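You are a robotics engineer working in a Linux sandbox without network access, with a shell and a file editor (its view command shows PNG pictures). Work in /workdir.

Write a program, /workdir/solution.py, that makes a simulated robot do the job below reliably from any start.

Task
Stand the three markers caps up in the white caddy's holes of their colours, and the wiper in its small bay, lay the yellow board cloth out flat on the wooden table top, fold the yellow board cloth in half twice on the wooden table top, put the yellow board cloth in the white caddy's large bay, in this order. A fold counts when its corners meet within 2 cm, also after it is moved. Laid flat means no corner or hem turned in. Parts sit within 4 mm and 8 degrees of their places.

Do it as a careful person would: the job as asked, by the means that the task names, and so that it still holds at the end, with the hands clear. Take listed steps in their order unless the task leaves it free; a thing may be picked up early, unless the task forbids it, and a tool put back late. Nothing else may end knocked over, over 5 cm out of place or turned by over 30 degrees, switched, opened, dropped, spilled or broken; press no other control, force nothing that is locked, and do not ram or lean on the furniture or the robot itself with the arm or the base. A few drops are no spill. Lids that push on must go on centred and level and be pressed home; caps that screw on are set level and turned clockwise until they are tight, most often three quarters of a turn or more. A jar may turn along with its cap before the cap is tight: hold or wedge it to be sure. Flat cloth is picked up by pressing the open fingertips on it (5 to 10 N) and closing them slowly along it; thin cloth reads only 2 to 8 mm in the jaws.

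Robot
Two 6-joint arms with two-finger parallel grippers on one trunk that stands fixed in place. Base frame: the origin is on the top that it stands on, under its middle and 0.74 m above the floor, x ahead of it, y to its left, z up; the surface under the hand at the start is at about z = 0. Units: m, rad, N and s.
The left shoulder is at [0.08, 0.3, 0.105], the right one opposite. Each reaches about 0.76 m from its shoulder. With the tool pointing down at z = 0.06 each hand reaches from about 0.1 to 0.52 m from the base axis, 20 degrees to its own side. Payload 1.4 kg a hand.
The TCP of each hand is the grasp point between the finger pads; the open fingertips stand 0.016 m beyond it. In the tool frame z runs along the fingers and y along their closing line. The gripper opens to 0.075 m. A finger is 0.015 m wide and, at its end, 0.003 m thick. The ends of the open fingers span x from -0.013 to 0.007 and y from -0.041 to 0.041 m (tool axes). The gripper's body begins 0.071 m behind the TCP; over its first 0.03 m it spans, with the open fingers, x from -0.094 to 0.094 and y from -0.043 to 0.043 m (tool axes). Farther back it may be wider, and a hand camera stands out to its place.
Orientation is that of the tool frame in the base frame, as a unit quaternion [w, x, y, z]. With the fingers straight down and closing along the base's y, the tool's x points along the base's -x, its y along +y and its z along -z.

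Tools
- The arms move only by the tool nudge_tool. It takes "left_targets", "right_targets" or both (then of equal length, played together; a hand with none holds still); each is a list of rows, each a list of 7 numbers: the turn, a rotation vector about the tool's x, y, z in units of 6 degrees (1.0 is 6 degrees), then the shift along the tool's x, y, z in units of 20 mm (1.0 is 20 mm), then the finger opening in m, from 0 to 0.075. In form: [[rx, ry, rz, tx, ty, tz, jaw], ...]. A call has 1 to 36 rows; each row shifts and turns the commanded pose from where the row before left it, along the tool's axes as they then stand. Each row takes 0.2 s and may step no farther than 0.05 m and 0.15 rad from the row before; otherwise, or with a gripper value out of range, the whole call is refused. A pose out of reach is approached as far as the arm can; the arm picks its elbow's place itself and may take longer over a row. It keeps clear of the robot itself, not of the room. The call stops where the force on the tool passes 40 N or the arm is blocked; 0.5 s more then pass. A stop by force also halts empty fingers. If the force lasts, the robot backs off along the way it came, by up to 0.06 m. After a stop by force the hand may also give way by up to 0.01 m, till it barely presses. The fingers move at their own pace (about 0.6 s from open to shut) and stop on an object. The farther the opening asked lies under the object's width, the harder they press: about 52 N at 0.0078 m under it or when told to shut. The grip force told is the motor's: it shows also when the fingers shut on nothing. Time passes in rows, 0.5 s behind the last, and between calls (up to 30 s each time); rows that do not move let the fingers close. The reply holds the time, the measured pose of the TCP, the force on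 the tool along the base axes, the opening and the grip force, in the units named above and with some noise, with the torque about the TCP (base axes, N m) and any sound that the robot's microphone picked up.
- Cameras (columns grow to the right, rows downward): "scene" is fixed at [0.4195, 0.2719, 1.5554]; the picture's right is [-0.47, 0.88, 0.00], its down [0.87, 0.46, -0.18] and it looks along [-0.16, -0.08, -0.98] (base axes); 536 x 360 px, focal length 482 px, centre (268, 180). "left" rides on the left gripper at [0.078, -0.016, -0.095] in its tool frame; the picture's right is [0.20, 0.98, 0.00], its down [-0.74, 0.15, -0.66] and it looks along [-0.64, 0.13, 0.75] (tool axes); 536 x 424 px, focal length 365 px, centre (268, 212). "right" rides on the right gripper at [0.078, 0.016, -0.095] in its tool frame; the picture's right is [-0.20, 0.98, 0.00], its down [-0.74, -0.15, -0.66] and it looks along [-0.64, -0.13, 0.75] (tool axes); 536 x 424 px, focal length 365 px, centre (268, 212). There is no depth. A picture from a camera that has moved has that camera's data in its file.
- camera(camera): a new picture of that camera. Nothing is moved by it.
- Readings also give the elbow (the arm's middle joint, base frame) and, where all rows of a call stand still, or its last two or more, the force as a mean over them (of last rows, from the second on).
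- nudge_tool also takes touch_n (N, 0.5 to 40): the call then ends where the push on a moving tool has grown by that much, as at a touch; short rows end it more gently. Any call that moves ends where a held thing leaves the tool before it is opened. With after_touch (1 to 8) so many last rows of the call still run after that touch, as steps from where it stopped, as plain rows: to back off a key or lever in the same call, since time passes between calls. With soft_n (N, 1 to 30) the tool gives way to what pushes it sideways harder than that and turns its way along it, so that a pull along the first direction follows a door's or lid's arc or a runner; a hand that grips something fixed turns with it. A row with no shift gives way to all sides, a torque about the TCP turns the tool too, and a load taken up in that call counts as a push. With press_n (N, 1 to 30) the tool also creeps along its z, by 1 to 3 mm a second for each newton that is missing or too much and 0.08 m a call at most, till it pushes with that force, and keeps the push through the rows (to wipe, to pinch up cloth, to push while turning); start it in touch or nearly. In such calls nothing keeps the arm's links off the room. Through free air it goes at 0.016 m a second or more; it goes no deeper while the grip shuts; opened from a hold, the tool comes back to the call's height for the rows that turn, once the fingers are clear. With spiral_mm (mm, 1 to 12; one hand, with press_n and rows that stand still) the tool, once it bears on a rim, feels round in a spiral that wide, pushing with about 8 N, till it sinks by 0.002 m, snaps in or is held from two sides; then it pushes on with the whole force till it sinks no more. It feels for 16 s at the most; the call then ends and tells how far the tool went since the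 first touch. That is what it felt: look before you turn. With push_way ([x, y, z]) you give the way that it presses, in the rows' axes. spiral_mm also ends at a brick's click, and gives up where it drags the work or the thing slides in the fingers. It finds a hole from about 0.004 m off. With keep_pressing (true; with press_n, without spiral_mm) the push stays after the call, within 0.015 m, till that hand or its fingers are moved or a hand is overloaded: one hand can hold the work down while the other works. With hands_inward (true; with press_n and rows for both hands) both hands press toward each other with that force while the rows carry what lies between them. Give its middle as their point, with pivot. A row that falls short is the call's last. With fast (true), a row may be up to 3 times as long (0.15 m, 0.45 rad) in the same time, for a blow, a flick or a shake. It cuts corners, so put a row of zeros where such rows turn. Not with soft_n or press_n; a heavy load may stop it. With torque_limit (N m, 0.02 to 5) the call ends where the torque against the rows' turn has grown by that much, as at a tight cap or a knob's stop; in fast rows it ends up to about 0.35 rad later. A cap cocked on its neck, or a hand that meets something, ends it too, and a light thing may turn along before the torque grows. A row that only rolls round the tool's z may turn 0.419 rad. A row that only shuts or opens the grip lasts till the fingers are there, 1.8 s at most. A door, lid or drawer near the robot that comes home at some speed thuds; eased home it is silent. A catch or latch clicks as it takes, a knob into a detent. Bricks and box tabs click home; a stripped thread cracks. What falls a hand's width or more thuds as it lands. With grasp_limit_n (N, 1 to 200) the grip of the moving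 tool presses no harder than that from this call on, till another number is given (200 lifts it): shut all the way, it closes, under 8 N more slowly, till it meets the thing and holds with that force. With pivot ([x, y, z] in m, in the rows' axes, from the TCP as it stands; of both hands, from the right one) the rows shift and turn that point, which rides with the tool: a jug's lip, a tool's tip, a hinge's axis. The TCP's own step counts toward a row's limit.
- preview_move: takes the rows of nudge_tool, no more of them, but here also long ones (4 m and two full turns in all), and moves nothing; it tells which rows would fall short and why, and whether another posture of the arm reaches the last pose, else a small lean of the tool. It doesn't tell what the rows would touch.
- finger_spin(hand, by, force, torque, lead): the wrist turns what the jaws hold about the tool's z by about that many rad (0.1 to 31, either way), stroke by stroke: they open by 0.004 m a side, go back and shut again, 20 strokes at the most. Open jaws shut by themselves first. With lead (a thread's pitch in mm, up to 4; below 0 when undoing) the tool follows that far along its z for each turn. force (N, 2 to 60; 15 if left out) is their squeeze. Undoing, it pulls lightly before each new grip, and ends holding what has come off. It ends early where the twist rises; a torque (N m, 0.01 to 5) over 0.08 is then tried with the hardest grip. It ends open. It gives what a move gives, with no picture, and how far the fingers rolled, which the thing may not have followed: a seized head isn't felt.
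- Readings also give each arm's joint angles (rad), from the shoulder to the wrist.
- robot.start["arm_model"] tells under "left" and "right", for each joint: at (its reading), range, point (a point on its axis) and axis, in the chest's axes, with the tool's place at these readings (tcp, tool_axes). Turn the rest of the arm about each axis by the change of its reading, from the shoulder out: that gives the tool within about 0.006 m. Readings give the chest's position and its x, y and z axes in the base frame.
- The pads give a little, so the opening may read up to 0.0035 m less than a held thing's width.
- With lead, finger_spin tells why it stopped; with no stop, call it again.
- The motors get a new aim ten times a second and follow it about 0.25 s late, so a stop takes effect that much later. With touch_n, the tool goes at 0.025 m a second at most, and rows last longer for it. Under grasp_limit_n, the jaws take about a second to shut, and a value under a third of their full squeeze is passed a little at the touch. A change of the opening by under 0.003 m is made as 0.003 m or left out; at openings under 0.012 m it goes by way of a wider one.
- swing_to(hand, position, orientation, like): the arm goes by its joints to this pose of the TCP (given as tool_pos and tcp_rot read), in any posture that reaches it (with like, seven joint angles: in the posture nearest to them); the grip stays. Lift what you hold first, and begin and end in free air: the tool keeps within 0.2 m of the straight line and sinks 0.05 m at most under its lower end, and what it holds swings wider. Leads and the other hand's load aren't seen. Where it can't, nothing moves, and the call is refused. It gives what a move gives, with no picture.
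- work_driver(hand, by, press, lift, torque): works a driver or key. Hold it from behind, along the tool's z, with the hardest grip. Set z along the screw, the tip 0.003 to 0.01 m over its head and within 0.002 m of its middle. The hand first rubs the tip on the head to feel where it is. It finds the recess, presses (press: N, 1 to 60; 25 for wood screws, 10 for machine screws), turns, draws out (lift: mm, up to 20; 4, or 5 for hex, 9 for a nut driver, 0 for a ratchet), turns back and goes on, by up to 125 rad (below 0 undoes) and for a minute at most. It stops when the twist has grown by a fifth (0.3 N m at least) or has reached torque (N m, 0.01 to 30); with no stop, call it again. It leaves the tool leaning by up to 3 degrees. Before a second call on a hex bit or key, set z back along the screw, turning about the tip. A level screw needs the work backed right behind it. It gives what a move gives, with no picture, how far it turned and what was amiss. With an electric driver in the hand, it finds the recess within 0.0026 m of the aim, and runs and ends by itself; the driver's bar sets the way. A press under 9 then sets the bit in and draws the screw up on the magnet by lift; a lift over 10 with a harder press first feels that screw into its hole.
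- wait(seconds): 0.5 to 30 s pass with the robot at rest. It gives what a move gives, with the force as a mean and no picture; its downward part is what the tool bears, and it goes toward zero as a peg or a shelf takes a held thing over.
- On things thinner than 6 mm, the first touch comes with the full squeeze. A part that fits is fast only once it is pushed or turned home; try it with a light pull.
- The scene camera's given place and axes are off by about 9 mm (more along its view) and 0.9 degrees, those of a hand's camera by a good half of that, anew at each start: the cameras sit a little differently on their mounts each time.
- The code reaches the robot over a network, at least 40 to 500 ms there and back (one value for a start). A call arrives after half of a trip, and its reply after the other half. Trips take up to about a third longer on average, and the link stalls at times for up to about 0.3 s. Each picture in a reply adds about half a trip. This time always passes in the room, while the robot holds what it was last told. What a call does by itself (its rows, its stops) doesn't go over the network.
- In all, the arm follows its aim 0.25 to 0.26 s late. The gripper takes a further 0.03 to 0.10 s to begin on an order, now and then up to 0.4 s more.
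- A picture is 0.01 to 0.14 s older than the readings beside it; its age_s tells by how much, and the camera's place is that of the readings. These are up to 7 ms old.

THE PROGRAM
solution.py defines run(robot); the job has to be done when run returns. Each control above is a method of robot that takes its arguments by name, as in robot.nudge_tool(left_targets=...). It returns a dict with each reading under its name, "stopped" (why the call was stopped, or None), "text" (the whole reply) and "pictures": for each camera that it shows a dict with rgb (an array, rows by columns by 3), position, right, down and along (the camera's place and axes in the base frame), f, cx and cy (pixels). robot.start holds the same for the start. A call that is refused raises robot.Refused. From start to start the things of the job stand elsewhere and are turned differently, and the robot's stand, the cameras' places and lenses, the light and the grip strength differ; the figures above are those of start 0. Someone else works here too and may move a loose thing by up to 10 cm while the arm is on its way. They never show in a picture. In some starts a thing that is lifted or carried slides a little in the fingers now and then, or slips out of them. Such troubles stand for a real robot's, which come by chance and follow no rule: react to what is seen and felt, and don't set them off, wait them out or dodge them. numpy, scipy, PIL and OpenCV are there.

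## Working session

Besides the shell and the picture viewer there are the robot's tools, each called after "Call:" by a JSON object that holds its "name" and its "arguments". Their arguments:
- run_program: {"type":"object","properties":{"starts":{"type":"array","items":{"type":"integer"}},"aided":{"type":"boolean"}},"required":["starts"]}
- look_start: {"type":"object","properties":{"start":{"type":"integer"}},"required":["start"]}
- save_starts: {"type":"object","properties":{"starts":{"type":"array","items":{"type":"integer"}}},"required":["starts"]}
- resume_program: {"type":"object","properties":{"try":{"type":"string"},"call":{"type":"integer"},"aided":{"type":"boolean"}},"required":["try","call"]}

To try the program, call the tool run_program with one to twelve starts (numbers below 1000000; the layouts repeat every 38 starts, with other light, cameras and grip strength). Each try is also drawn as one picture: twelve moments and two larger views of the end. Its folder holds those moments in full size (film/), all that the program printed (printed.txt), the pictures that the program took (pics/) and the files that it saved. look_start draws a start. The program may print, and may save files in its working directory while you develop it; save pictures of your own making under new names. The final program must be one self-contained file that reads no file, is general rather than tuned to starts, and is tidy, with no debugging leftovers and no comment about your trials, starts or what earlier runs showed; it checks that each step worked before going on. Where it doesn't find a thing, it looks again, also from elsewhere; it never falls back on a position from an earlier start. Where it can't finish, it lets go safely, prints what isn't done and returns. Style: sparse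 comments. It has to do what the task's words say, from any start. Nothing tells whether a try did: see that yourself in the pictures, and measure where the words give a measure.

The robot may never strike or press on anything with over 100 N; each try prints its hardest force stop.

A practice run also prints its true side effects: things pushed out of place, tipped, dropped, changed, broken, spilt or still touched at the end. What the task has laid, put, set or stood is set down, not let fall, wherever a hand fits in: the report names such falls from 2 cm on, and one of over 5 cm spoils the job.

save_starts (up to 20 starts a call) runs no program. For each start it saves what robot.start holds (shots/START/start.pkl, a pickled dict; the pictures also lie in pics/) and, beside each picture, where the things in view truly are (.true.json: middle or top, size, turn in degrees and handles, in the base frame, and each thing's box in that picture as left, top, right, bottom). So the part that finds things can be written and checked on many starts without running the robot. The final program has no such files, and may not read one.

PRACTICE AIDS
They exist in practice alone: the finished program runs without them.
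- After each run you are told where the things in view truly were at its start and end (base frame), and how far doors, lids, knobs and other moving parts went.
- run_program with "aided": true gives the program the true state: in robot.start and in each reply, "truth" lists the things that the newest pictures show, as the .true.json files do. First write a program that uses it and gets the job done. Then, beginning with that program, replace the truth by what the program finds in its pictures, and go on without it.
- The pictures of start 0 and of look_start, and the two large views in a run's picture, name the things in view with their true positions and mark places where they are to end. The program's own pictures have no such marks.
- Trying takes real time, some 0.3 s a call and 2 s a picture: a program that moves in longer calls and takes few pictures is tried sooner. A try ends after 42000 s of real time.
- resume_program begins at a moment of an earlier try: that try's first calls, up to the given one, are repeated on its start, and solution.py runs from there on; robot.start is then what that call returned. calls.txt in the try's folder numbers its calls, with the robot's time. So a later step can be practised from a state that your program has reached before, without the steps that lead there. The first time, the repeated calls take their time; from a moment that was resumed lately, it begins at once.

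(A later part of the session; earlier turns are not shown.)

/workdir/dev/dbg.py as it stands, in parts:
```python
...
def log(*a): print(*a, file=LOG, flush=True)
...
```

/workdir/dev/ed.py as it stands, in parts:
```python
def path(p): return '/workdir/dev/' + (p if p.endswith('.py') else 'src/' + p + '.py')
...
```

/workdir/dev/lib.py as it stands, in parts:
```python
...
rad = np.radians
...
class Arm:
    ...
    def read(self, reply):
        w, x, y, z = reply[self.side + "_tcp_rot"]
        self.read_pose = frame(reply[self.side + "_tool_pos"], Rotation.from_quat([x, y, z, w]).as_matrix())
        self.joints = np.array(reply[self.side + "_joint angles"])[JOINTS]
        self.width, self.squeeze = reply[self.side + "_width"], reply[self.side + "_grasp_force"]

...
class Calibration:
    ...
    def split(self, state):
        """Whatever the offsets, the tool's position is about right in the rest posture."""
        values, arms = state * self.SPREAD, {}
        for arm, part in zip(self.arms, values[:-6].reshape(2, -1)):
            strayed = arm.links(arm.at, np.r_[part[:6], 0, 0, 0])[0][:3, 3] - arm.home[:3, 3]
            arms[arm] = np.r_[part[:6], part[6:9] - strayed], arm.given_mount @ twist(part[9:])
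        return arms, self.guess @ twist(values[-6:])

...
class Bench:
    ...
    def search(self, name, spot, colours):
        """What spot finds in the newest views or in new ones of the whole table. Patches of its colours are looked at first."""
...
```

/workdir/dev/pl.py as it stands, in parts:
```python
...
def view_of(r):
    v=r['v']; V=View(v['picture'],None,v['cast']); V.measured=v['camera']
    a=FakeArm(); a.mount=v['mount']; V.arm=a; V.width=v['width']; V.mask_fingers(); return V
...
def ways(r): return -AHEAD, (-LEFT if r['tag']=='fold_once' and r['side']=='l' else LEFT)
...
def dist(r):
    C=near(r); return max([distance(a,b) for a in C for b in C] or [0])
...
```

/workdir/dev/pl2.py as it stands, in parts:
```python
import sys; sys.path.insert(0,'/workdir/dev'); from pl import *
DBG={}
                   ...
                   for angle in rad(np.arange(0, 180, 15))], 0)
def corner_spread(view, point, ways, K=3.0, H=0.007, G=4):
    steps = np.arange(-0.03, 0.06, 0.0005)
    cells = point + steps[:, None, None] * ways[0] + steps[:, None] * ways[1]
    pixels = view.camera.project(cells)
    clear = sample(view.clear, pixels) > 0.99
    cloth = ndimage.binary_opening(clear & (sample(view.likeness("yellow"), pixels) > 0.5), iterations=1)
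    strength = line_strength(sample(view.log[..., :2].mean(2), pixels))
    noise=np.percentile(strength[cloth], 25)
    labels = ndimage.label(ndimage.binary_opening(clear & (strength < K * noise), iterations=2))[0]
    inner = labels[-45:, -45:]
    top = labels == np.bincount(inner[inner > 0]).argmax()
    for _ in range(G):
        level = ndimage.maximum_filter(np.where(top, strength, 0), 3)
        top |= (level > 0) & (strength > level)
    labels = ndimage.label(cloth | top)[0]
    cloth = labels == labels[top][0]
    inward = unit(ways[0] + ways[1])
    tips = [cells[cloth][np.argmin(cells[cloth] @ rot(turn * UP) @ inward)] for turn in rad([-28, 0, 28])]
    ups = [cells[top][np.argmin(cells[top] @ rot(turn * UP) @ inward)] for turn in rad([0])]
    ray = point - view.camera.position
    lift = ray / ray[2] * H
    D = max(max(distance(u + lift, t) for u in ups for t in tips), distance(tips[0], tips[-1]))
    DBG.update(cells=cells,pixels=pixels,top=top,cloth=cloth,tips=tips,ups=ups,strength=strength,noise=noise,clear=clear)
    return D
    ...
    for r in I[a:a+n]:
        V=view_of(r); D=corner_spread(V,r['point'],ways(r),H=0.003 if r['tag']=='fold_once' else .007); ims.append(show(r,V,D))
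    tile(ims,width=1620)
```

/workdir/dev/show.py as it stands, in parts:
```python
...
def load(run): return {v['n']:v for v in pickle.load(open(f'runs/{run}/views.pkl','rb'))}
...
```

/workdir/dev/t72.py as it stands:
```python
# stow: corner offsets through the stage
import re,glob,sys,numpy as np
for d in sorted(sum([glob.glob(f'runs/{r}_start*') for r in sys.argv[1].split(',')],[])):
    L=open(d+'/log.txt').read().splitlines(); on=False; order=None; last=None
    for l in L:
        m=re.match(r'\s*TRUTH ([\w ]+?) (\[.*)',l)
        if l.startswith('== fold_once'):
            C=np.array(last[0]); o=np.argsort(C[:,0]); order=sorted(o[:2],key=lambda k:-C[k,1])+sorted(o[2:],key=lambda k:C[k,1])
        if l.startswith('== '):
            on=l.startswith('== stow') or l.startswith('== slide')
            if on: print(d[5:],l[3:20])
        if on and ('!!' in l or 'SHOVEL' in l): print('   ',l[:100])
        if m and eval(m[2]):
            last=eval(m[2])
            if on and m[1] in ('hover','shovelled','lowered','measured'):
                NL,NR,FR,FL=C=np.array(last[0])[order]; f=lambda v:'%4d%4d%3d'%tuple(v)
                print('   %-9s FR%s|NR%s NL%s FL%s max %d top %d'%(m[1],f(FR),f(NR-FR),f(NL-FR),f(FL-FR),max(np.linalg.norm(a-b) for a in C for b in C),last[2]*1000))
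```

```bash
cd /workdir; for s in 94 96 97 98 99 100 101 103 104 105; do grep -h -B1 '!! hover an arm\|!! carry the arm fell\|!! carry stopped\|!! measure an\|!! find_tip an' runs/075_start$s/log.txt | grep -v '^--' | paste - - | sed "s/^/s$s /; s/hand out of reach, approached as far as the arm can//; s/ w[0-9.]* g[0-9]* f-*[0-9]* roll-*[0-9.]*//g; s/an arm was stopped on its way: the arm fell short//; s/  */ /g" | cut -c1-230; done; grep -h 'spot' runs/075_start*/log.txt
```

```text
s94 374 t770.5 l17 [351.5 147.1 585.9] r17 [416.3 103.1 325.2] left : row 1 (row 1: joint 3 at its end (1 is at the shoulder); short by 0.007 m and 0.0 rad)	 !! carry the arm fell short
s94 377 t777.9 l18 [374.7 89. 452.8] r18 [336.1 88. 382.5] left : row 1 (row 1: joint 3, 4 at its end (1 is at the shoulder); short by 0.015 m and 0.017 rad)	 !! carry the arm fell short
s94 425 t873.8 l7 [309. 186.9 122.5] left : row 1 (row 1: the arm would meet the other arm; short by 0.001 m and 0.07 rad)	 !! hover 
s96 257 t407.9 l4 [231.5 230.7 50.1] r4 [218.9 13.2 73.3] 	 !! carry the arm fell short
s96 719 t1066.7 l1 [495.3 -39.1 20.6] stopped in row 1 (left hand): the arm was blocked; the commanded pose 	 !! carry stopped in row 1 (left hand): the arm was blocked; the commanded pose is now the measured one
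s96 817 t1222.8 l1 [343.5 181.7 127.3] left : row 1 (row 1: the arm would meet the other arm; short by 0.036 m and 0.035 rad)	 !! find_tip 
s97 429 t612.3 l5 [343.5 201.8 121.6] left : row 2 (row 2: the arm would meet the other arm; short by 0.002 m and 0.105 rad)	 !! hover 
s97 889 t1244.2 l10 [329.7 124.1 127.6] left : row 1 (row 1: the arm would meet the other arm; short by 0.004 m and 0.052 rad)	 !! hover 
s97 1175 t1632.2 l4 [285.3 66.3 100.1] left : row 1 (row 1: the arm would meet the other arm; short by 0.016 m and 0.0 rad)	 !! hover 
s97 1182 t1638.4 l3 [285.9 66.4 155.2] r3 [197.1 63.9 99.8] stopped in row 1 (left hand): the arm was blocked (arm near the other 	 !! carry stopped in row 1 (left hand): the arm was blocked (arm near the other arm); the commanded
s98 415 t624.3 l16 [535.7 230.2 298.8] r16 [545.4 11.6 298.3] right : row 2 (row 2: joint 3 at its end (1 is at the shoulder); short by 0.023 m and 0.035 rad)	 !! carry the arm fell short
s98 418 t627.5 l17 [506.3 228.7 300.3] r17 [524.1 14. 300.5] right : row 1 (row 1: joint 3 at its end (1 is at the shoulder); short by 0.009 m and 0.0 rad)	 !! carry the arm fell short
s99 430 t625.4 l11 [311.3 114.8 125. ] left : row 1 (row 1: the arm would meet the other arm; short by 0.002 m and 0.07 rad)	 !! hover 
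s99 480 t704.5 l5 [296.5 137.8 121.5] left : row 1 (row 1: the arm would meet the other arm; short by 0.003 m and 0.052 rad)	 !! hover 
s99 530 t780.1 l3 [237. 224.3 49.6] r3 [221.1 3.7 71.6] stopped in row 1 (left hand): the arm was blocked (hand on the other a 	 !! carry stopped in row 1 (left hand): the arm was blocked (hand on the other arm); the commanded pos
s100 305 t468.0 l9 [308. 104.9 126.3] left : row 1 (row 1: the arm would meet the other arm; short by 0.004 m and 0.052 rad)	 !! hover 
s100 522 t817.9 l4 [161.1 203. 99.2] r4 [202.4 15.3 93.1] left : row 2 (row 2: the arm would meet the robot's body; short by 0.008 m and 0.0 rad)	 !! hover 
s100 538 t841.7 l4 [162.7 203.7 97.5] r4 [202.9 16.2 109.2] left : row 2 (row 2: the arm would meet the robot's body; short by 0.004 m and 0.0 rad)	 !! hover 
s100 554 t865.3 l4 [162.6 204. 96.5] r4 [201.9 15.8 60.5] left : row 3 (row 3: the arm would meet the robot's body; short by 0.034 m and 0.0 rad)	 !! hover 
s100 570 t889.0 l4 [161.2 202.1 99.3] r4 [202.1 17.4 96.7] left : row 2 (row 2: the arm would meet the robot's body; short by 0.003 m and 0.0 rad)	 !! hover 
s100 870 t1318.3 l9 [455.9 3.2 48.7] left : row 1 (row 1: joint 4 at its end (1 is at the shoulder); short by 0.011 m and 0.0 rad)	 !! measure 
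s103 276 t437.7 l7 [293. 204.1 219. ] r7 [277.7 36.8 212.3] left : row 1 (row 1: the arm would meet the other arm; short by 0.014 m and 0.052 rad)|right hand out of reach, approached as far as the arm can: row 1 (row 1: the arm wo
s103 486 t795.3 l4 [166.5 263. 83.9] left : row 3 (row 3: the arm would meet the robot's body; short by 0.02 m and 0.0 rad)	 !! hover 
s103 513 t833.1 l4 [155.6 255.6 97.6] left : row 3 (row 3: the arm would meet the robot's body; short by 0.034 m and 0.0 rad)	 !! hover 
s103 875 t1397.9 l9 [301. 173.4 124.3] left : row 1 (row 1: the arm would meet the other arm; short by 0.002 m and 0.052 rad)	 !! hover 
s104 724 t1076.0 l12 [302.3 134.1 125.2] left : row 1 (row 1: the arm would meet the other arm; short by 0.003 m and 0.07 rad)	 !! hover 
s105 389 t547.0 l9 [308.6 122.3 126.6] left : row 1 (row 1: the arm would meet the other arm; short by 0.002 m and 0.052 rad)	 !! hover 
  spot [334, 120, 0] 0.4980000000000005
  spot [336, 126, 0] 0.5
  spot [334, 122, 0] 0.4980000000000005
  spot [334, 122, 0] 0.4980000000000005
  spot [330, 132, 0] 0.4940000000000005
  spot [334, 122, 0] 0.4980000000000005
  spot [336, 122, 0] 0.5
  spot [336, 120, 0] 0.5
  spot [328, 132, 0] 0.4920000000000005
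  spot [334, 124, 0] 0.4980000000000005
  spot [332, 122, 0] 0.4960000000000005
  spot [334, 122, 0] 0.4980000000000005
```

```bash
cd /workdir; python3 dev/t72.py 060,061,062 | grep -v lowered | cut -c1-120 | head -70; cat dev/exp_w3.py
```

```text
060_start59 stow call 422 12:
   hover     FR 462 -28  1|NR  -2  14  9 NL -29  24 32 FL   0  26 23 max 49 top 33
   measured  FR 433 583 11|NR  -3  13  2 NL -26  15 24 FL   9  41 -3 max 51 top 37
060_start60 stow call 633 12:
   hover     FR 468 -54  1|NR -13  -1  1 NL  -7  -2  6 FL -19  34 30 max 49 top 31
   measured  FR 420 572 21|NR -14   0  8 NL -13  -1 12 FL -14  44 15 max 48 top 36
060_start61 stow call 636 12:
   hover     FR 463 -23  2|NR -11  -7  0 NL -11  32  3 FL   3  18  6 max 39 top 21
   measured  FR 434 578  9|NR  -6  -5  7 NL -11  31  1 FL   0  24  2 max 36 top 28
060_start64 stow call 366 11:
   hover     FR 498  -4  1|NR -10   4  5 NL  -9  -1  7 FL -16   3 14 max 21 top 33
   measured  FR 442 590  6|NR  -9   4  5 NL -21   3  7 FL -15  12 12 max 22 top 33
060_start65 stow call 400 12:
   hover     FR 454   2  2|NR   3   1  2 NL  25  19 10 FL  14  22  9 max 32 top 31
   measured  FR 428 577  7|NR   1  -2  1 NL  20  14 10 FL  23  42  9 max 49 top 30
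061_start70 stow call 424 14:
   hover     FR 513   1 -2|NR  -4   2 10 NL   2   6 16 FL   2  16 15 max 22 top 18
   measured  FR 435 591  6|NR  -4   2  5 NL   3   7 12 FL  11  27  7 max 29 top 29
061_start81 stow call 363 14:
   hover     FR 486   3  1|NR -16  -2  1 NL   0   0  2 FL   2   8  8 max 21 top 18
   measured  FR 446 595  6|NR -13   6  2 NL   3  11  2 FL   6  22  6 max 25 top 26
062_start82 stow call 620 17:
   hover     FR 487 -34  1|NR -16  -5  1 NL  -1 -25  2 FL  -1  -7  6 max 25 top 22
   measured  FR 435 615  6|NR -16  -3  1 NL  -2 -23  2 FL   3   3  3 max 26 top 28
062_start84 stow call 403 17:
   hover     FR 472 -16  1|NR  -1   9  2 NL  -7 -14  0 FL   9   1 20 max 29 top 26
   measured  FR 429 592  6|NR  -2   5  2 NL -10 -19  0 FL   5   2 12 max 28 top 31
062_start85 stow call 915 18:
   hover     FR 464 -41  1|NR   8   5  0 NL   8 -13  0 FL  11   5 11 max 21 top 27
   measured  FR 432 593  6|NR   7   4  0 NL   6  -5  1 FL  10  14 12 max 22 top 29
062_start86 stow call 944 18:
   hover     FR 472 -35  1|NR  -1   3  2 NL  -4  -5  8 FL   0   5  5 max 11 top 25
   measured  FR 426 573 15|NR  -1   0  3 NL  -9   0 11 FL  12  29 -9 max 41 top 26
062_start87 stow call 816 18:
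   hover     FR 448 -83  1|NR  29  11  0 NL  11  -6  0 FL   0  17 11 max 31 top 33
   measured  FR 433 607  6|NR  19  10 10 NL   7  -3  0 FL -13  48  6 max 55 top 29
062_start88 stow call 354 17:
   hover     FR 464 -25  1|NR   1   3  2 NL  -1  -2  2 FL   1   6  6 max 9 top 18
   measured  FR 451 608 16|NR   0   2  5 NL  -1  -1  7 FL   0  21 11 max 23 top 27
062_start88 stow call 687 17:
   hover     FR 483 -17  1|NR -13  -3  2 NL  -4  -4  4 FL   0   2  7 max 14 top 21
   hover     FR 484 -24  1|NR -13  -4  2 NL  -4  -5  4 FL   0   3  8 max 15 top 22
   hover     FR 484 -33  1|NR -13  -3  2 NL  -4  -4  4 FL   0   4  8 max 15 top 22
   measured  FR 436 581  6|NR -13  -3  2 NL  -8  -2  5 FL  14  33  8 max 45 top 28
062_start90 stow call 495 17:
   hover     FR 520 -59 -1|NR -51 -14  5 NL -35 -13  7 FL  -9   7 17 max 53 top 35
   measured  FR 437 611  6|NR -54  -1  4 NL -40  -3  5 FL  -8  10  8 max 54 top 32
062_start91 stow call 334 17:
   hover     FR 482  -8  1|NR  -1   3  2 NL   3  -2  2 FL   3  25  7 max 27 top 22
   measured  FR 430 601  6|NR   1   3  2 NL   3   1  4 FL  14  22  4 max 26 top 25
062_start91 stow call 682 17:
   hover     FR 482 -29  2|NR  22  17 -1 NL  20  -2 -1 FL  18  10  5 max 27 top 24
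062_start93 stow call 324 17:
   hover     FR 459 -19  1|NR   2   5  2 NL   3   0  9 FL   3   6 13 max 14 top 14
   measured  FR 446 598  6|NR   1   2  3 NL   1   3 18 FL   5  24 20 max 31 top 26
from itertools import combinations
OUT = []
def report(bench, tag, V, arm=None):
    v = bench.look(arm or bench.left)
    t = [t for t in bench.body.truth or [] if 'cloth' in t['name']]
    if not t: return OUT.append(tag + ' unseen')
    C = np.array(t[0]['own_corners']) * 1000
    if 'order' not in V: V['order'] = np.argsort(C[:, 2])
    FR, NR, NL, FL = C[V['order']]; f = lambda v: '%4d%4d%3d' % tuple(v)
    line = '%-7s %d FR%s|NR%s NL%s FL%s max %d top %d' % (tag, COUNT['call'], f(FR), f(NR - FR), f(NL - FR), f(FL - FR), max(distance(a, b) for a, b in combinations(C, 2)), t[0]['top_z'] * 1000)
    log('REPORT', line); OUT.append(line)
def peer(arm, point, frm, elev, dist=0.16):
    eye = point + dist * (heading(frm) * np.cos(elev) + UP * np.sin(elev))
    for dy, lean, out in sorted(product(range(-30, 31, 10), range(-20, 61, 10), range(-10, 41, 10)), key=lambda o: abs(o[0]) + abs(o[2]) + .5 * abs(o[1] - (58 - np.degrees(elev)))):
        axes = rot(toward(unit(at_height(eye, 0) - arm.base), rad(out))) @ pointing(UP, frm + np.pi + rad(dy), rad(lean))[:3, :3]
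        pose = frame(eye - axes @ arm.mount[:3, 3], axes); u, v = Camera(pose @ arm.mount, dict(f=365, cx=268, cy=212)).project(point)
        if 90 < u < 446 and 45 < v < 115 and apply(pose, HAND_POINTS)[:, 2].min() > 0.03:
            q = arm.solve(pose, margin=.05)
            if q is not None: return q
def experiment(robot):
    V = dict(run='075_start102', call=315, at=0.5, press=2, depth=26, gap=12, pitch=22, jaw=50, pats=[], sink=5, carry=True, watch=True); V.update(variant())
    cloth, (packet,) = resume(robot, V['run'], V['call']); hands, body, bench, arm, right = cloth.hands, cloth.body, cloth.bench, cloth.left, cloth.right
    inward = packet.inward[3]; point = packet.on_side(3, packet.lengths[3] * V['at'])
    body.travel({arm: hands.viewpoint(arm, point)}); report(bench, 'before', V)
    for at, inset, low in V['pats']:
        p = packet.on_side(3, packet.lengths[3] * at) + inward * inset / 1000
        if arm.jaw > 0.01: arm.jaw = 0.004; body.travel({arm: arm.within_reach(pointing(p + 0.06 * UP, rad(0)))})
        hands.pat({arm: (p, -inward * V.get('arc', 0))}, low / 1000 + 0.004)
    if V['pats']: report(bench, 'patted', V)
    grasp = Grasp(point, inward, (V['jaw'] - V['gap']) / 1000, V['gap'] / 1000, yaw=bearing(inward) + np.pi / 2)
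    hands.hover({arm: grasp}, 0.006); grasp.tilt = rad(90 - V['pitch']); pose = first_in_reach(arm, grasp.poses(arm), 0.04)
    body.go(arm, shifted(pose, 0.025 * UP)); body.go(arm, shifted(pose, 0.002 * UP), speed=0.05)
    press = dict(press_n=V['press'], push_way=downward([pose])); body.grip({arm: arm.jaw}, 2, **press); report(bench, 'pressed', V)
    for part in (0.5, 0.5) if V['watch'] else (1,):
        n = int(7 * part); body.play({arm: [shifted(arm.read_pose, inward * ((V['gap'] + V['depth']) * part + 3 * (part < 1)) / 1000 * min(k / n, 1)) for k in range(1, n + 2)]}, **press); report(bench, 'under', V)
    body.play({arm: [shifted(arm.read_pose, -V['sink'] / 4000 * k * UP) for k in range(1, 5)]}, [0.75, 0.5, 0.25, 0]); body.grip({arm: 0.0})
    report(bench, 'shut', V); OUT[-1] += ' w%.1f g%.0f' % (arm.width * 1000, arm.squeeze)
    hands.carry({arm: [(at_height(tips_of(arm) - back * inward, 0.035), yaw_of(arm), tilt) for back, tilt in ((0.01, tilt_of(arm)), (0.03, UPRIGHT))]}); report(bench, 'upright', V)
    if not V['carry']: return
    bay, way = cloth.bay(), bench.caddy[:3, 1] * np.sign(bench.caddy[1, 1]); yaw = yaw_of(arm) + wrap(bearing(way) - bearing(-inward))
    hands.carry({arm: [(at_height(tips_of(arm), 0.045) - 0.02 * inward, yaw_of(arm), UPRIGHT), (bay - 0.25 * way + 0.04 * UP, yaw, UPRIGHT)]}); report(bench, 'dragged', V)
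    hands.carry({arm: [(bay + way * s + z * UP, yaw, UPRIGHT) for s, z in ((-0.13, 0.06), (-0.03, 0.06))]}); report(bench, 'over', V)
    hands.carry({arm: [(bay + way * s + z * UP, yaw, UPRIGHT) for s, z in ((0.016, 0.04), (0.038, 0.018))]}, 0.08)
    hands.let_go([arm], 0.03); body.travel({arm: hands.viewpoint(arm, bay)}); report(bench, 'end', V)
def outer(robot):
    try: experiment(robot)
    finally: print(*OUT, sep='\n')
run = guarded(outer)
```

```bash
cd /workdir; cat > dev/t73.py <<'E'
import sys,re,glob,numpy as np
for d in sorted(sum([glob.glob(f'/workdir/runs/{r}_start*') for r in sys.argv[1].split(',')],[])):
    L=open(d+'/log.txt').read().splitlines(); st=None
    for i,l in enumerate(L):
        if l.startswith('== fold_again'): 
            prev=[x for x in L[:i] if 'TRUTH' in x and '[[' in x][-1]; C=np.array(eval(prev[prev.index('[[['):])[0]); k=sorted(range(4),key=lambda j:C[j,1])[:2]; k=min(k,key=lambda j:C[j,2]); st=(k,C[k]); seq=[]; q0=[x for x in L[:i] if x.startswith('  quad')][-1]
        elif st and 'TRUTH' in l and '[[' in l:
            C=np.array(eval(l[l.index('[[['):])[0]); tag=l.split()[1]; seq.append('%s(%d,%d)'%(tag[:4],*(C[st[0]]-st[1])[:2]))
            if tag=='measured':
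                q1=[x for x in L[i:] if x.startswith('  quad')][0]; c=lambda q:np.array(eval(re.search(r'\[\[.*\]\]',q)[0]))[2]
                s=[x for x in L[:i] if 'SIGHT' in x][-1]; s=np.array(eval(re.search(r'corner (\[.*?\])',s)[1]))[:2]
                print(d[-12:],' '.join(seq),'| overshoot true',min(C[:,1])-C[st[0],1],'quad-quad',(c(q1)-c(q0)),'quad-sight',c(q1)-s); st=None
E
python3 dev/t73.py 075 | cut -c1-230
```

```text
075_start100 hove(0,0) clos(-2,11) half(-2,10) sigh(-2,10) sigh(-3,4) befo(-4,0) patt(-4,0) patt(11,-12) meas(11,-12) | overshoot true -1 quad-quad [ 8 -8] quad-sight [ 12 -21]
075_start101 hove(0,0) clos(2,17) half(2,17) sigh(2,17) sigh(0,-3) befo(-2,-20) patt(-2,-20) patt(3,-23) meas(3,-23) | overshoot true 0 quad-quad [ -5 -28] quad-sight [ -3 -25]
075_start101 hove(0,0) clos(0,13) half(0,13) sigh(0,13) sigh(0,7) befo(1,6) patt(1,5) patt(1,5) meas(1,5) | overshoot true -5 quad-quad [ 6 13] quad-sight [ 3 -4]
075_start102 hove(0,0) clos(0,9) half(0,9) sigh(0,9) sigh(0,7) befo(2,6) patt(2,6) patt(2,6) meas(2,6) | overshoot true 0 quad-quad [10  5] quad-sight [ 8 -5]
075_start103 hove(0,0) clos(-3,8) half(-3,8) sigh(-3,8) sigh(-1,3) befo(-1,3) patt(-1,3) patt(-1,3) meas(-1,3) | overshoot true -14 quad-quad [ 9 -3] quad-sight [12 -4]
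075_start104 hove(0,0) clos(1,13) half(1,13) sigh(1,13) sigh(-1,9) befo(5,-8) patt(5,-8) patt(6,-9) meas(6,-9) | overshoot true -12 quad-quad [  1 -22] quad-sight [  1 -30]
075_start104 hove(0,0) clos(4,12) half(4,12) sigh(4,12) sigh(6,7) befo(17,5) patt(17,5) patt(17,5) meas(17,5) | overshoot true 0 quad-quad [25  5] quad-sight [21 -6]
075_start105 hove(0,0) clos(3,10) half(3,10) meas(3,10) | overshoot true 0 quad-quad [ 4 10] quad-sight [ 8 15]
075_start105 hove(0,0) clos(1,7) half(1,7) sigh(1,7) sigh(3,3) befo(3,-2) patt(3,-2) patt(3,-2) meas(3,-2) | overshoot true 0 quad-quad [ 9 -5] quad-sight [ 9 -7]
075_start105 hove(0,0) clos(2,15) half(2,15) sigh(2,15) sigh(2,15) befo(2,14) patt(2,14) patt(2,14) meas(2,14) | overshoot true -18 quad-quad [-14  -2] quad-sight [-17 -16]
/075_start94 hove(0,0) clos(1,4) half(1,4) sigh(1,4) sigh(1,-1) befo(-5,-16) patt(-5,-16) patt(-5,-16) meas(-5,-16) | overshoot true -6 quad-quad [ 3 -7] quad-sight [ 3 -7]
/075_start95 hove(0,0) clos(1,9) half(1,9) sigh(1,9) sigh(1,8) befo(1,6) patt(1,5) patt(3,3) meas(3,3) | overshoot true 0 quad-quad [8 6] quad-sight [ 7 -4]
/075_start96 hove(0,0) clos(2,11) half(2,11) sigh(2,11) sigh(2,8) befo(18,-7) patt(18,-7) patt(18,-7) meas(18,-7) | overshoot true -1 quad-quad [-12   9] quad-sight [-18   1]
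/075_start96 hove(0,0) clos(0,8) half(0,8) sigh(0,8) sigh(9,3) befo(8,-11) patt(8,-18) meas(8,-9) | overshoot true -26 quad-quad [ 24 -25] quad-sight [12 -3]
/075_start96 hove(0,0) clos(2,10) half(2,10) sigh(2,10) sigh(1,-5) befo(-6,-27) patt(-6,-27) patt(-6,-27) meas(-6,-27) | overshoot true 0 quad-quad [ 21 -46] quad-sight [ 20 -38]
/075_start97 hove(0,0) clos(4,4) half(3,4) meas(3,4) | overshoot true 0 quad-quad [ 5 14] quad-sight [37 13]
/075_start97 hove(0,0) clos(0,9) half(0,9) sigh(0,9) sigh(3,4) befo(0,-1) patt(0,-1) patt(-1,-1) meas(-1,-1) | overshoot true -18 quad-quad [-11 -13] quad-sight [-13  -8]
/075_start97 hove(0,0) clos(4,10) half(4,10) meas(4,10) | overshoot true 0 quad-quad [ 4 10] quad-sight [16 -1]
/075_start98 hove(0,0) clos(1,9) half(1,9) sigh(1,9) sigh(0,4) befo(0,-2) patt(0,-2) patt(0,-2) meas(0,-2) | overshoot true -10 quad-quad [ 0 -9] quad-sight [ -1 -12]
/075_start98 hove(0,0) clos(1,10) half(1,10) sigh(1,10) sigh(2,7) befo(3,7) patt(3,7) patt(3,7) meas(3,7) | overshoot true -1 quad-quad [1 6] quad-sight [-1 -5]
/075_start99 hove(0,0) clos(0,13) half(0,12) sigh(0,12) sigh(0,11) befo(1,9) patt(1,9) patt(1,9) meas(1,9) | overshoot true -24 quad-quad [ -8 -21] quad-sight [ -8 -29]
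/075_start99 hove(0,0) clos(-6,25) half(-7,24) sigh(-7,24) sigh(-7,20) befo(-6,23) patt(-6,23) patt(-6,23) meas(-6,23) | overshoot true -21 quad-quad [ 4 28] quad-sight [14  7]
/075_start99 hove(0,0) clos(5,15) half(5,15) sigh(5,15) sigh(4,10) befo(6,1) patt(6,1) patt(9,-2) meas(9,-2) | overshoot true -18 quad-quad [  0 -13] quad-sight [ -4 -22]
```

```bash
cd /workdir; cat > dev/t74.py <<'E'
# each unfurl: what came before, first-hold width, outcome
import sys,re,glob,numpy as np
for d in sorted(sum([glob.glob(f'/workdir/runs/{r}_start*') for r in sys.argv[1].split(',')],[])):
    L=open(d+'/log.txt').read().splitlines(); out=[]
    for i,l in enumerate(L):
        if l.startswith('== unfurl'):
            sh=[x for x in L[:i] if x.startswith('  share')][-1].split()[1]; prev=[x.split()[1] for x in L[:i] if x.startswith('==') and x.split()[1] not in('spread','set_down')][-1]
            j=next((k for k in range(i+1,len(L)) if L[k].startswith('  share')),len(L)); seg=L[i:j]
            w=[re.search(r"'w': ([\d.]+)",x)[1] for x in seg if x.startswith('SCOOP')]; c=[x.split()[-1] for x in seg if 'closed_on' in x]; e=[x[5:].replace('the ','').replace('an arm was stopped on its way: ','')[:24] for x in seg if '!!' in x][:1]
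            out.append('%s/%s c%s w%s k%s%s>%s'%(prev[:8],sh[-2:],l.split()[3],','.join(w),','.join(c),' !'+e[0] if e else '',L[j].split()[1][-2:] if j<len(L) else ''))
    print(d[-3:],' | '.join(out))
E
python3 dev/t74.py 075
```

```text
100 put_away/30 c188 w2.4,0.7 k2>87 | lay/88 c271 w1.8 k3 !hover arm fell short>40 | unfurl/40 c318 w2.4,1.8 k2>59 | lay/59 c366 w2.1,1.8 k75,2>55 | lay/55 c427 w0.0,2.4,1.8 k2>75 | lay/93 c583 w1.8,1.8 k74,2>80
101 put_away/30 c156 w2.6,1.4 k2>50 | lay/50 c206 w2.2,0.0,1.8 k2>52 | lay/52 c263 w1.8,1.8 k1>80 | fold_aga/26 c436 w3.0 k75,75,75 !catch hanging corner was>19 | unfurl/19 c506 w1.6,1.4 k2>85 | lay/78 c581 w1.9 k1 !carry cloth slipped out>21 | unfurl/21 c616 w3.5,1.9 k2>84
102 put_away/29 c121 w2.0,1.6 k2>84
103 put_away/30 c207 w1.9,1.9 k2>77 | lay/42 c291 w2.3,1.5 k2>69 | lay/69 c340 w2.3,1.1 k2>60 | lay/60 c395 w1.9,1.9 k75,75,2>68 | lay/72 c526 w2.7,1.9 k2>95 | fold_aga/26 c756 w1.9,1.9 k2>64 | lay/64 c804 w1.9 k75,74,74,2 !hover arm fell short>26 | unfurl/26 c887 w2.7,1.5 k75,75,74,2>63 | lay/63 c982 w2.3 k75,75,75,75 !catch hanging corner was>
104 put_away/29 c143 w2.0,1.8 k75,74,75,2>71 | lay/87 c297 w1.7,1.8 k75,2>58 | lay/58 c359 w2.0,1.8 k2>51 | lay/51 c408 w1.9,2.0 k2>81 | fold_aga/27 c618 w3.0 k75,75,75,75 !catch hanging corner was>17 | unfurl/17 c690 w2.2 k2 !hover arm fell short>33 | unfurl/33 c734 w2.3,1.7 k1>84 | fold_aga/24 c915 w2.5,1.7 k2>34 | lay/34 c968 w1.8,1.8 k2>95
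105 put_away/30 c174 w2.0,1.8 k2>77 | fold_aga/42 c342 w2.4 k75,2 !hover arm fell short>52 | unfurl/52 c403 w2.2,0.4 k2>90 | fold_aga/24 c645 w2.4 k75,75,75,75 !catch hanging corner was>20 | unfurl/20 c720 w0.0,3.7 k75,75,75 !catch hanging corner was>23 | unfurl/23 c797 w2.0,1.8 k2>96 | smooth/95 c1154 w1.8,2.0 k2>78 | fold_aga/25 c1321 w2.4,1.3 k75,75,75,2 !put_away time>
t94 put_away/30 c114 w2.3,1.8 k75,2>72 | lay/89 c351 w1.8 k2 !carry arm fell short>28 | unfurl/28 c392 w2.8 k2 !hover arm fell short>34 | unfurl/34 c437 w0.0,2.5,2.1 k2>79 | lay/88 c546 w0.0,0.0,0.0 k !unfurl fingers closed on>86
t95 put_away/29 c132 w2.2,1.5 k2>69
t96 put_away/31 c141 w2.0 k75,75,75,75 !catch hanging corner was>22 | unfurl/22 c215 w1.7,1.7 k2 !carry cloth slipped out>27 | lay/27 c272 w2.2,1.8 k2>94 | fold_aga/26 c450 w2.3,1.7 k2>62 | lay/79 c552 w2.6,2.1 k2>80 | fold_aga/26 c733 w8.8,1.7 k2>46 | lay/46 c787 w1.8 k2 !find_tip arm fell short>29 | unfurl/29 c831 w2.3,1.8 k2>79 | fold_aga/32 c1014 w2.0,1.6 k75,2 !put_away time>
t97 put_away/30 c263 w2.2,1.6 k2>66 | lay/69 c365 w1.9 k75,2 !hover arm fell short>34 | unfurl/34 c441 w2.2,1.6 k2>81 | fold_aga/45 c648 w2.6,1.0 k75,2>81 | fold_aga/25 c846 w2.2 k0 !hover arm fell short>53 | fold_aga/42 c1120 w1.6,0.0 k75,3 !hover arm fell short>
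t98 put_away/29 c142 w2.4,1.8 k2>78 | fold_onc/45 c272 w2.4,1.8 k3>77 | lay/79 c345 w1.8,1.8 k2>77 | lay/50 c433 w2.4,1.8 k2>92 | fold_aga/25 c681 w3.2 k75,75,75 !catch hanging corner was>15 | unfurl/15 c748 w1.4,2.1 k1>84
t99 put_away/31 c141 w2.4,1.8 k1>78 | fold_aga/26 c317 w3.2 k75,75,75,75 !catch hanging corner was>20 | unfurl/20 c392 w2.4 k2 !hover arm fell short>34 | unfurl/34 c442 w2.4 k2 !hover arm fell short>30 | unfurl/30 c492 w1.8,0.3 k1 !carry cloth slipped out>17 | lay/17 c544 w1.8,1.8 k2>85 | fold_aga/25 c763 w2.4,1.8 k2>79 | lay/70 c842 w1.8,1.8 k2>87
```

```bash
cd /workdir; python3 - <<'E'
import re
s=open('dev/pl2.py').read()
s=s.replace("H=0.007, G=4):","H=0.007, G=4, O=2, U=(0,), W=28):").replace("iterations=2))[0]","iterations=O))[0]").replace("rad([0])]","rad(U)]").replace("rad([-28, 0, 28])","rad([-W, 0, W])").replace("np.arange(-0.03, 0.06,","np.arange(-0.03, 0.065,")
open('dev/pl2.py','w').write(s)
E
cat > dev/pl3.py <<'E'
import sys; sys.path.insert(0,'/workdir/dev'); from pl2 import *
I=[r for r in pickle.load(open(sys.argv[1],'rb')) if r['elev']>=48]
P=[dict(),dict(U=(-20,0,20)),dict(U=(-20,0,20),K=2.5,O=3),dict(U=(-15,0,15),K=2.5,O=3,W=24),dict(U=(-20,0,20),K=2.2,O=3,G=5)]
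for r in sorted(I,key=lambda r:(r['tag'],dist(r))):
    V=view_of(r); o=[corner_spread(V,r['point'],ways(r),H=0.003 if r['tag']=='fold_once' else .007,**p)*1000 for p in P]
    d=DBG; fing=(~d['clear'][40:115,40:115]).mean()
    print(r['tag'][:6],r['run'][9:],r['n'],'true %2d'%(dist(r)*1000),'|',*['%2d'%x for x in o],'F' if fing>.02 else '',end=' ; ' if (I.index(r) if 0 else 0) else '\n')
E
python3 dev/pl3.py dev/cu_075.pkl | paste - - - | column -t -s$'\t'
```

```text
bash: column: command not found
Traceback (most recent call last):
  File "/workdir/dev/pl3.py", line 5, in <module>
    V=view_of(r); o=[corner_spread(V,r['point'],ways(r),H=0.003 if r['tag']=='fold_once' else .007,**p)*1000 for p in P]
                     ~~~~~~~~~~~~~^^^^^^^^^^^^^^^^^^^^^^^^^^^^^^^^^^^^^^^^^^^^^^^^^^^^^^^^^^^^^^^^^^^^^
  File "/workdir/dev/pl2.py", line 17, in corner_spread
    top = labels == np.bincount(inner[inner > 0]).argmax()
                    ~~~~~~~~~~~~~~~~~~~~~~~~~~~~~~~~~~~~^^
ValueError: attempt to get argmax of an empty sequence
```

```bash
cd /workdir; sed -i 's/    top = labels == np.bincount(inner/    if not inner.any(): return 0.099\n    top = labels == np.bincount(inner/' dev/pl2.py; python3 dev/pl3.py dev/cu_075.pkl | awk '{printf "%-52s", $0; if (NR%3==0) print ""}'
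```

```text
fold_a 98 921 true 11 | 12 12 13 13 13              fold_a 95 340 true 11 | 10 10 10 10 10              fold_a 94 720 true 16 | 24 24 25 24 24 F            
fold_a 101 814 true 18 | 23 25 25 25 25 F           fold_a 102 312 true 18 |  9  9  9  9  9 F           fold_a 99 1023 true 20 | 19 19 20 19 19 F           
fold_a 105 642 true 24 | 27 29 29 28 28             fold_a 98 678 true 25 | 23 23 23 18 23              fold_a 101 433 true 42 | 41 41 41 41 44             
fold_o 95 295 true  1 |  3  4  4  4  4              fold_o 96 692 true  2 | 11 11 11 11 11              fold_o 105 1285 true  3 | 99 99 99 99 99            
fold_o 102 274 true  3 |  3  3  4  4  5 F           fold_o 105 310 true  3 |  3  5  5  4  5             fold_o 95 300 true  3 |  4  5  4  4  4              
fold_o 98 885 true  3 |  3  4  6  5  6 F            fold_o 96 975 true  4 |  5  5  6  6  8              fold_o 96 687 true  4 | 17 17 17  6 17              
fold_o 96 417 true  4 |  4  6  7  7  7              fold_o 104 582 true  4 |  5  5  5  5  5             fold_o 104 587 true  4 |  4  4  5  5  5             
fold_o 99 732 true  5 |  5  7  8  8  8 F            fold_o 99 980 true  5 | 15 16 17 17 17 F            fold_o 100 834 true  5 |  5  7  5  5  8             
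fold_o 99 281 true  5 |  3  3  4  4  4 F            fold_o 99 727 true  5 |  9  9 11 11 12 F            fold_o 96 980 true  5 |  4  4  6  6  6              
fold_o 98 637 true  6 |  7  7  6  6  6              fold_o 102 269 true  6 |  5  5  6  6  9 F           fold_o 101 392 true  6 |  7  7 11 11 11             
fold_o 98 642 true  6 |  8  8  9  9  9 F            fold_o 101 778 true  7 | 20 20 20 19 20 F           fold_o 99 286 true  8 |  8  9 13 10 10              
fold_o 98 880 true  8 |  9 12 13 13 13              fold_o 101 397 true  8 | 11 13 14 11 13             fold_o 99 985 true  8 |  8  8 11 11 11              
fold_o 105 599 true  9 |  4  4  7  7  6             fold_o 97 619 true 10 | 12 13 13 13 13              fold_o 97 815 true 10 | 40 44 41 41 43              
fold_o 94 678 true 10 |  4  5 15 15 20 F            fold_o 105 315 true 12 | 11 11 13 11 11             fold_o 97 810 true 12 | 11 11 12 12 11              
fold_o 97 1093 true 14 |  7  9  8  8  7             fold_o 101 773 true 14 | 14 17 17 14 16 F           fold_o 96 412 true 14 | 14 15 15 13 15              
fold_o 105 604 true 17 | 20 20 19 19 20             fold_o 105 1290 true 17 | 18 30 31 29 31            fold_o 103 717 true 19 | 17 17 17 15 17 F           
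fold_o 100 839 true 21 | 10 27 27 11 26             fold_o 97 1088 true 24 | 24 25 25 25 26             fold_o 94 683 true 30 | 30 30 32 32 40 F            
fold_o 103 722 true 32 | 22 22 21 21 21             fold_o 104 877 true 33 | 31 31 31 31 31             fold_o 104 882 true 54 | 25 38 38 27 37             
fold_o 97 614 true 92 | 99 99 99 99 99              stow 95 371 true  8 |  9 10 11 10 11                stow 100 907 true 16 | 20 20 20 20 20               
stow 94 786 true 16 | 17 17 17 17 16                stow 99 1054 true 17 | 14 14 14 14 14               stow 98 952 true 19 | 16 18 18 16 18                
stow 102 343 true 24 | 25 26 27 27 27               stow 101 843 true 25 | 26 26 27 27 27               
```

```bash
cd /workdir; cp -r dev/src dev/old/src_075; cat dev/src/f_bench.py; grep -n 'LARGE_BAY\|BAY_HALF\|SMALL_BAY' dev/src/d_things.py; cat dev/ed.py dev/mock.py | head -90
```

```text
# Joint readings from which each hand's camera sees the caddy; the first joint counts from the caddy's bearing.
CADDY_POSTURES = {
    "left": [[0.73, -0.28, 2.33, 0.67, 2.73, -1.47], [0.47, 0.12, 1.74, 1.36, 2.15, -0.2], [-0.19, 0.3, 1.36, 1.33, 1.48, -1.36],
             [-0.17, 0.5, 1.17, 1.39, 1.71, 0.68], [-0.88, 0.28, 1.67, 1.16, 0.63, 0.23], [-0.83, -0.28, 1.95, 0.83, 1.03, 1.76]],
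    "right": [[-0.06, 0.61, 0.97, 0.6, 2.06, -1.83], [-0.27, 0.55, 1.16, 0.51, 1.42, -1.84], [-0.25, 0.5, 1.45, -0.07, 1.54, -1.91],
              [-0.34, 0.85, 1.15, -0.04, 0.47, 1.53]]}


class Bench:
    """Finds the things on the table."""

    def __init__(self, robot):
        self.body = Body(robot)
        self.left, self.right = self.body.left, self.body.right
        self.casts, self.views = {}, []
        self.caddy, self.hole_colours = None, None

    def look(self, arm=None):
        name = "scene" if arm is None else arm.side
        picture = self.body.call("camera", camera=name)["pictures"][name]
        if name not in self.casts:
            self.casts[name] = colour_cast([View(picture, arm)])
        view = View(picture, arm, self.casts[name])
        self.views = [view] + self.views[:9]
        return view

    def look_over(self, arm, point, yaw=None, back=0.04):
        yaw = bearing(point - arm.base) if yaw is None else yaw
        out = at_height(point, 0) - back * heading(yaw) - arm.base
        place = arm.base + unit(out) * max(np.linalg.norm(out), 0.13) + 0.125 * UP
        self.body.travel({arm: arm.within_reach(self.body.over_posts(pointing(place, yaw)))})
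        return self.look(arm)

    def search(self, name, spot, colours):
        """What spot finds in the newest views or in new ones of the whole table. Patches of its colours are looked at first."""
        arm, views, visited = self.left, list(self.views), [UP]
        places = [arm.base + reach * heading(rad(angle))
                  for reach, angles in ((0.3, (-15, 20, 55, -50, 85)), (0.18, (70, 10, -50)), (0.4, (-55, -25, 5, 35, 65))) for angle in angles]
        for _ in range(24):
            for view in views:
                found = spot(view)
                if found is not None:
                    return found
            clues = [blob.centre for view in views for colour in colours for blob in view.blobs(colour, 0.012, 2.5e-4, 6e-3)]
            places = [clue for clue in clues if 0.12 < distance(clue, arm.base) < 0.5 and clue[1] > 0 and not self.is_placed(clue)] + places
            places = [place for place in places if min(distance(place, other) for other in visited) > 0.035]
            if not places:
                break
            visited.append(places[0])
            arm.jaw = JAW_OPEN
            views = [self.look_over(arm, places[0], back=0.075), self.look()]
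        raise Failed(f"the {name} was not found")

    def is_placed(self, point):
        return self.caddy is not None and on_holes(self.caddy, point)

    def survey(self):
        """Finds the caddy and calibrates both arms on it."""
        for _ in range(3):
            self.body.park(self.right)
            self.views = []
            first = self.look_over(self.left, self.left.base + 0.3 * heading(rad(-35)))
            self.look()
            rough, self.hole_colours = self.search("caddy", rough_caddy, ["green"])
            calibration = Calibration([self.left, self.right], rough)
            views = self.circle_caddy(calibration, first)
            views += self.circle_caddy(calibration, self.look_over(self.right, self.right.base + 0.42 * heading(rad(65))))
            self.body.park(self.right)
            calibration.solve()
            calibration.sightings, calibration.rings = [], []
            for view in views:
                calibration.add_edges(view)
            if np.sum(calibration.solve() < 2.5) >= len(views) - 1:
                self.caddy = calibration.caddy
                return
        raise Failed("the caddy could not be measured")

    def circle_caddy(self, calibration, first):
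        arm, views = first.arm, []
        calibration.add_fingers(first)
        calibration.solve()
        for posture in CADDY_POSTURES[arm.side]:
            self.body.travel({arm: posture + np.eye(6)[0] * bearing(calibration.caddy[:3, 3] - arm.base) * arm.axes[0, 2]})
            views.append(self.look(arm))
            calibration.add_fingers(views[-1])
            calibration.add_rings(views[-1], self.hole_colours)
            calibration.solve()
            calibration.add_edges(views[-1], search=len(views) < 3)
        return views

    def caddy_in(self, view):
        """The caddy's pose as this view sees it, or None."""
        view = view.without("orange").without("yellow")
        fit = fit_caddy(view, self.caddy, spread=CALIBRATED)
        if fit.share < 0.55:
            guess = caddy_at_rings(view, self.caddy, self.hole_colours)
            others = [fit_caddy(view, guess, spread=CALIBRATED), fit_caddy(view, guess, search=True)]
            fit = max(zip([fit] + others, (0.05, 0.05, -0.1)), key=lambda pair: pair[0].share + pair[1])[0]
        if fit.share < 0.42 or fit.count < 30:
            return None
        if distance(fit.pose[:3, 3], self.caddy[:3, 3]) > 0.008:
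            old, self.caddy = self.caddy, flat_frame(*fit.pose[:2, 3], bearing(fit.pose[:3, 0]))
            self.body.posts = [apply(self.caddy @ inverse(old), post) for post in self.body.posts]
        return fit.pose
5:LARGE_BAY, BAY_HALF = np.array([0.0565, 0.0, BAY_FLOOR]), 0.093
6:SMALL_BAY = np.array([-0.0741, 0.0013, BAY_FLOOR])
def path(p): return '/workdir/dev/' + (p if p.endswith('.py') else 'src/' + p + '.py')
def sub(p,a,b):
    p=path(p); s=open(p).read(); assert s.count(a)==1,(p,a,s.count(a)); open(p,'w').write(s.replace(a,b))
def between(p,a,b,new):
    p=path(p); s=open(p).read(); assert s.count(a)==1,(p,a,s.count(a)); i=s.index(a); j=s.index(b,i) if b else len(s); open(p,'w').write(s[:i]+new+s[j:])
# mock robot: kinematics + a drawn yellow polygon; smoke-tests solution.py (debug build). usage: python3 dev/mock.py
import sys,pickle,os,numpy as np; os.makedirs('/tmp/mock',exist_ok=True); os.chdir('/tmp/mock'); sys.path.insert(0,'/workdir')
import solution as M; from solution import *
START=pickle.load(open('/workdir/runs/058_start47/start.pkl','rb'))
class Robot:
    class Refused(Exception): pass
    def __init__(s):
        s.start=START; s.arms={n:Arm(n,START) for n in ('left','right')}; s.clock=1.; s.poly=np.array(square_at(np.array([.335,.11,0]))); s.corners=s.poly.copy(); s.hang=None
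    def reply(s):
        r=dict(clock=s.clock,stopped=None,text='',truth=[dict(name='cloth',own_corners=s.corners.tolist(),lies_open=1,top_z=0)])
        for n,a in s.arms.items():
            q=Rotation.from_matrix(a.read_pose[:3,:3]).as_quat(); r.update({n+'_tool_pos':a.read_pose[:3,3].tolist(),n+'_tcp_rot':[q[3],*q[:3]],n+'_joint angles':np.insert(a.joints,2,0).tolist(),n+'_width':max(a.jaw,.003),n+'_grasp_force':30*(a.jaw==0),n+'_wrist_force':[0,0,0]})
        return r
    def preview_move(s,**k): return dict(text='ok')
    def wait(s,**k): return s.reply()
    def nudge_tool(s,**k):
        for n,a in s.arms.items():
            P=a.read_pose
            for row in k.get(n+'_targets',[]):
                row=np.array(row); assert np.linalg.norm(row[3:6])*.02<=.0501 and np.linalg.norm(row[:3])*rad(6)<=.1501 and 0<=row[6]<=.075,row
                P=P@twist(np.r_[row[:3]*rad(6),row[3:6]*.02]); q=a.solve(P,a.joints,margin=-.05)
                if q is None: print('no IK',n,P[:3,3])
                else: a.joints=q
                a.jaw=row[6]; s.clock+=.2/len([x for x in k if 'targets' in x])
            a.read_pose=a.forward(a.joints)
        s.clock+=.7; return s.reply()
    def camera(s,camera):
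        p=dict(START['pictures'][camera]); P=given_pose(p) if camera=='scene' else s.arms[camera].read_pose@s.arms[camera].given_mount
        p.update(position=P[:3,3],right=P[:3,0],down=P[:3,1],along=P[:3,2]); cam=Camera(P,p)
        pts=cam.on_plane(np.dstack(np.indices(p['rgb'].shape[:2])[::-1]),0.002); img=np.zeros(p['rgb'].shape,np.uint8); img[:]=(178,150,109)
        img[pts[...,0]>.5]=(90,90,95); inside=np.ones(img.shape[:2],bool)
        for a,b in zip(s.poly,np.roll(s.poly,-1,0)): inside&=(pts-a)@np.cross(UP,b-a)>0
        img[inside]=(226,200,85); p['rgb']=img; s.clock+=.3
        return dict(s.reply(),pictures={camera:p})
robot=Robot(); bench=Bench(robot); bench.casts={n:np.zeros(3) for n in ('left','right','scene')}; bench.caddy=flat_frame(.303,.665,0); bench.hole_colours=COLOURS
Bench.caddy_in=lambda s,v:None
def then(name,poly,corners):
    f=getattr(Cloth,name)
    def g(s,*a):
        r=f(s,*a); robot.poly=np.array(poly); robot.corners=np.array(corners,float); print(name,'done at',int(robot.clock)); return r
    setattr(Cloth,name,g)
c=np.array([.335,.11,0]); A=square_at(c)
then('fold_once',square_at(c+AHEAD*.074,.148),[A[3]+[.012,.004,.002],A[2]+[-.01,0,.002],A[2],A[3]])
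then('fold_again',square_at(c+AHEAD*.074-LEFT*.074,.148,.148),[A[2]]*4)
then('stow',square_at(np.array([.36,.665,0]),.148,.148),[[.43,.6,0]]*4)
if hasattr(Outline,'cover'): Outline.cover=(lambda f: lambda s,*a: f(s,*a)*0)(Outline.cover)
M.PASSES=7; M.CAP=1400
cloth=Cloth(bench); cloth.put_away(); print('ok',robot.clock)
```

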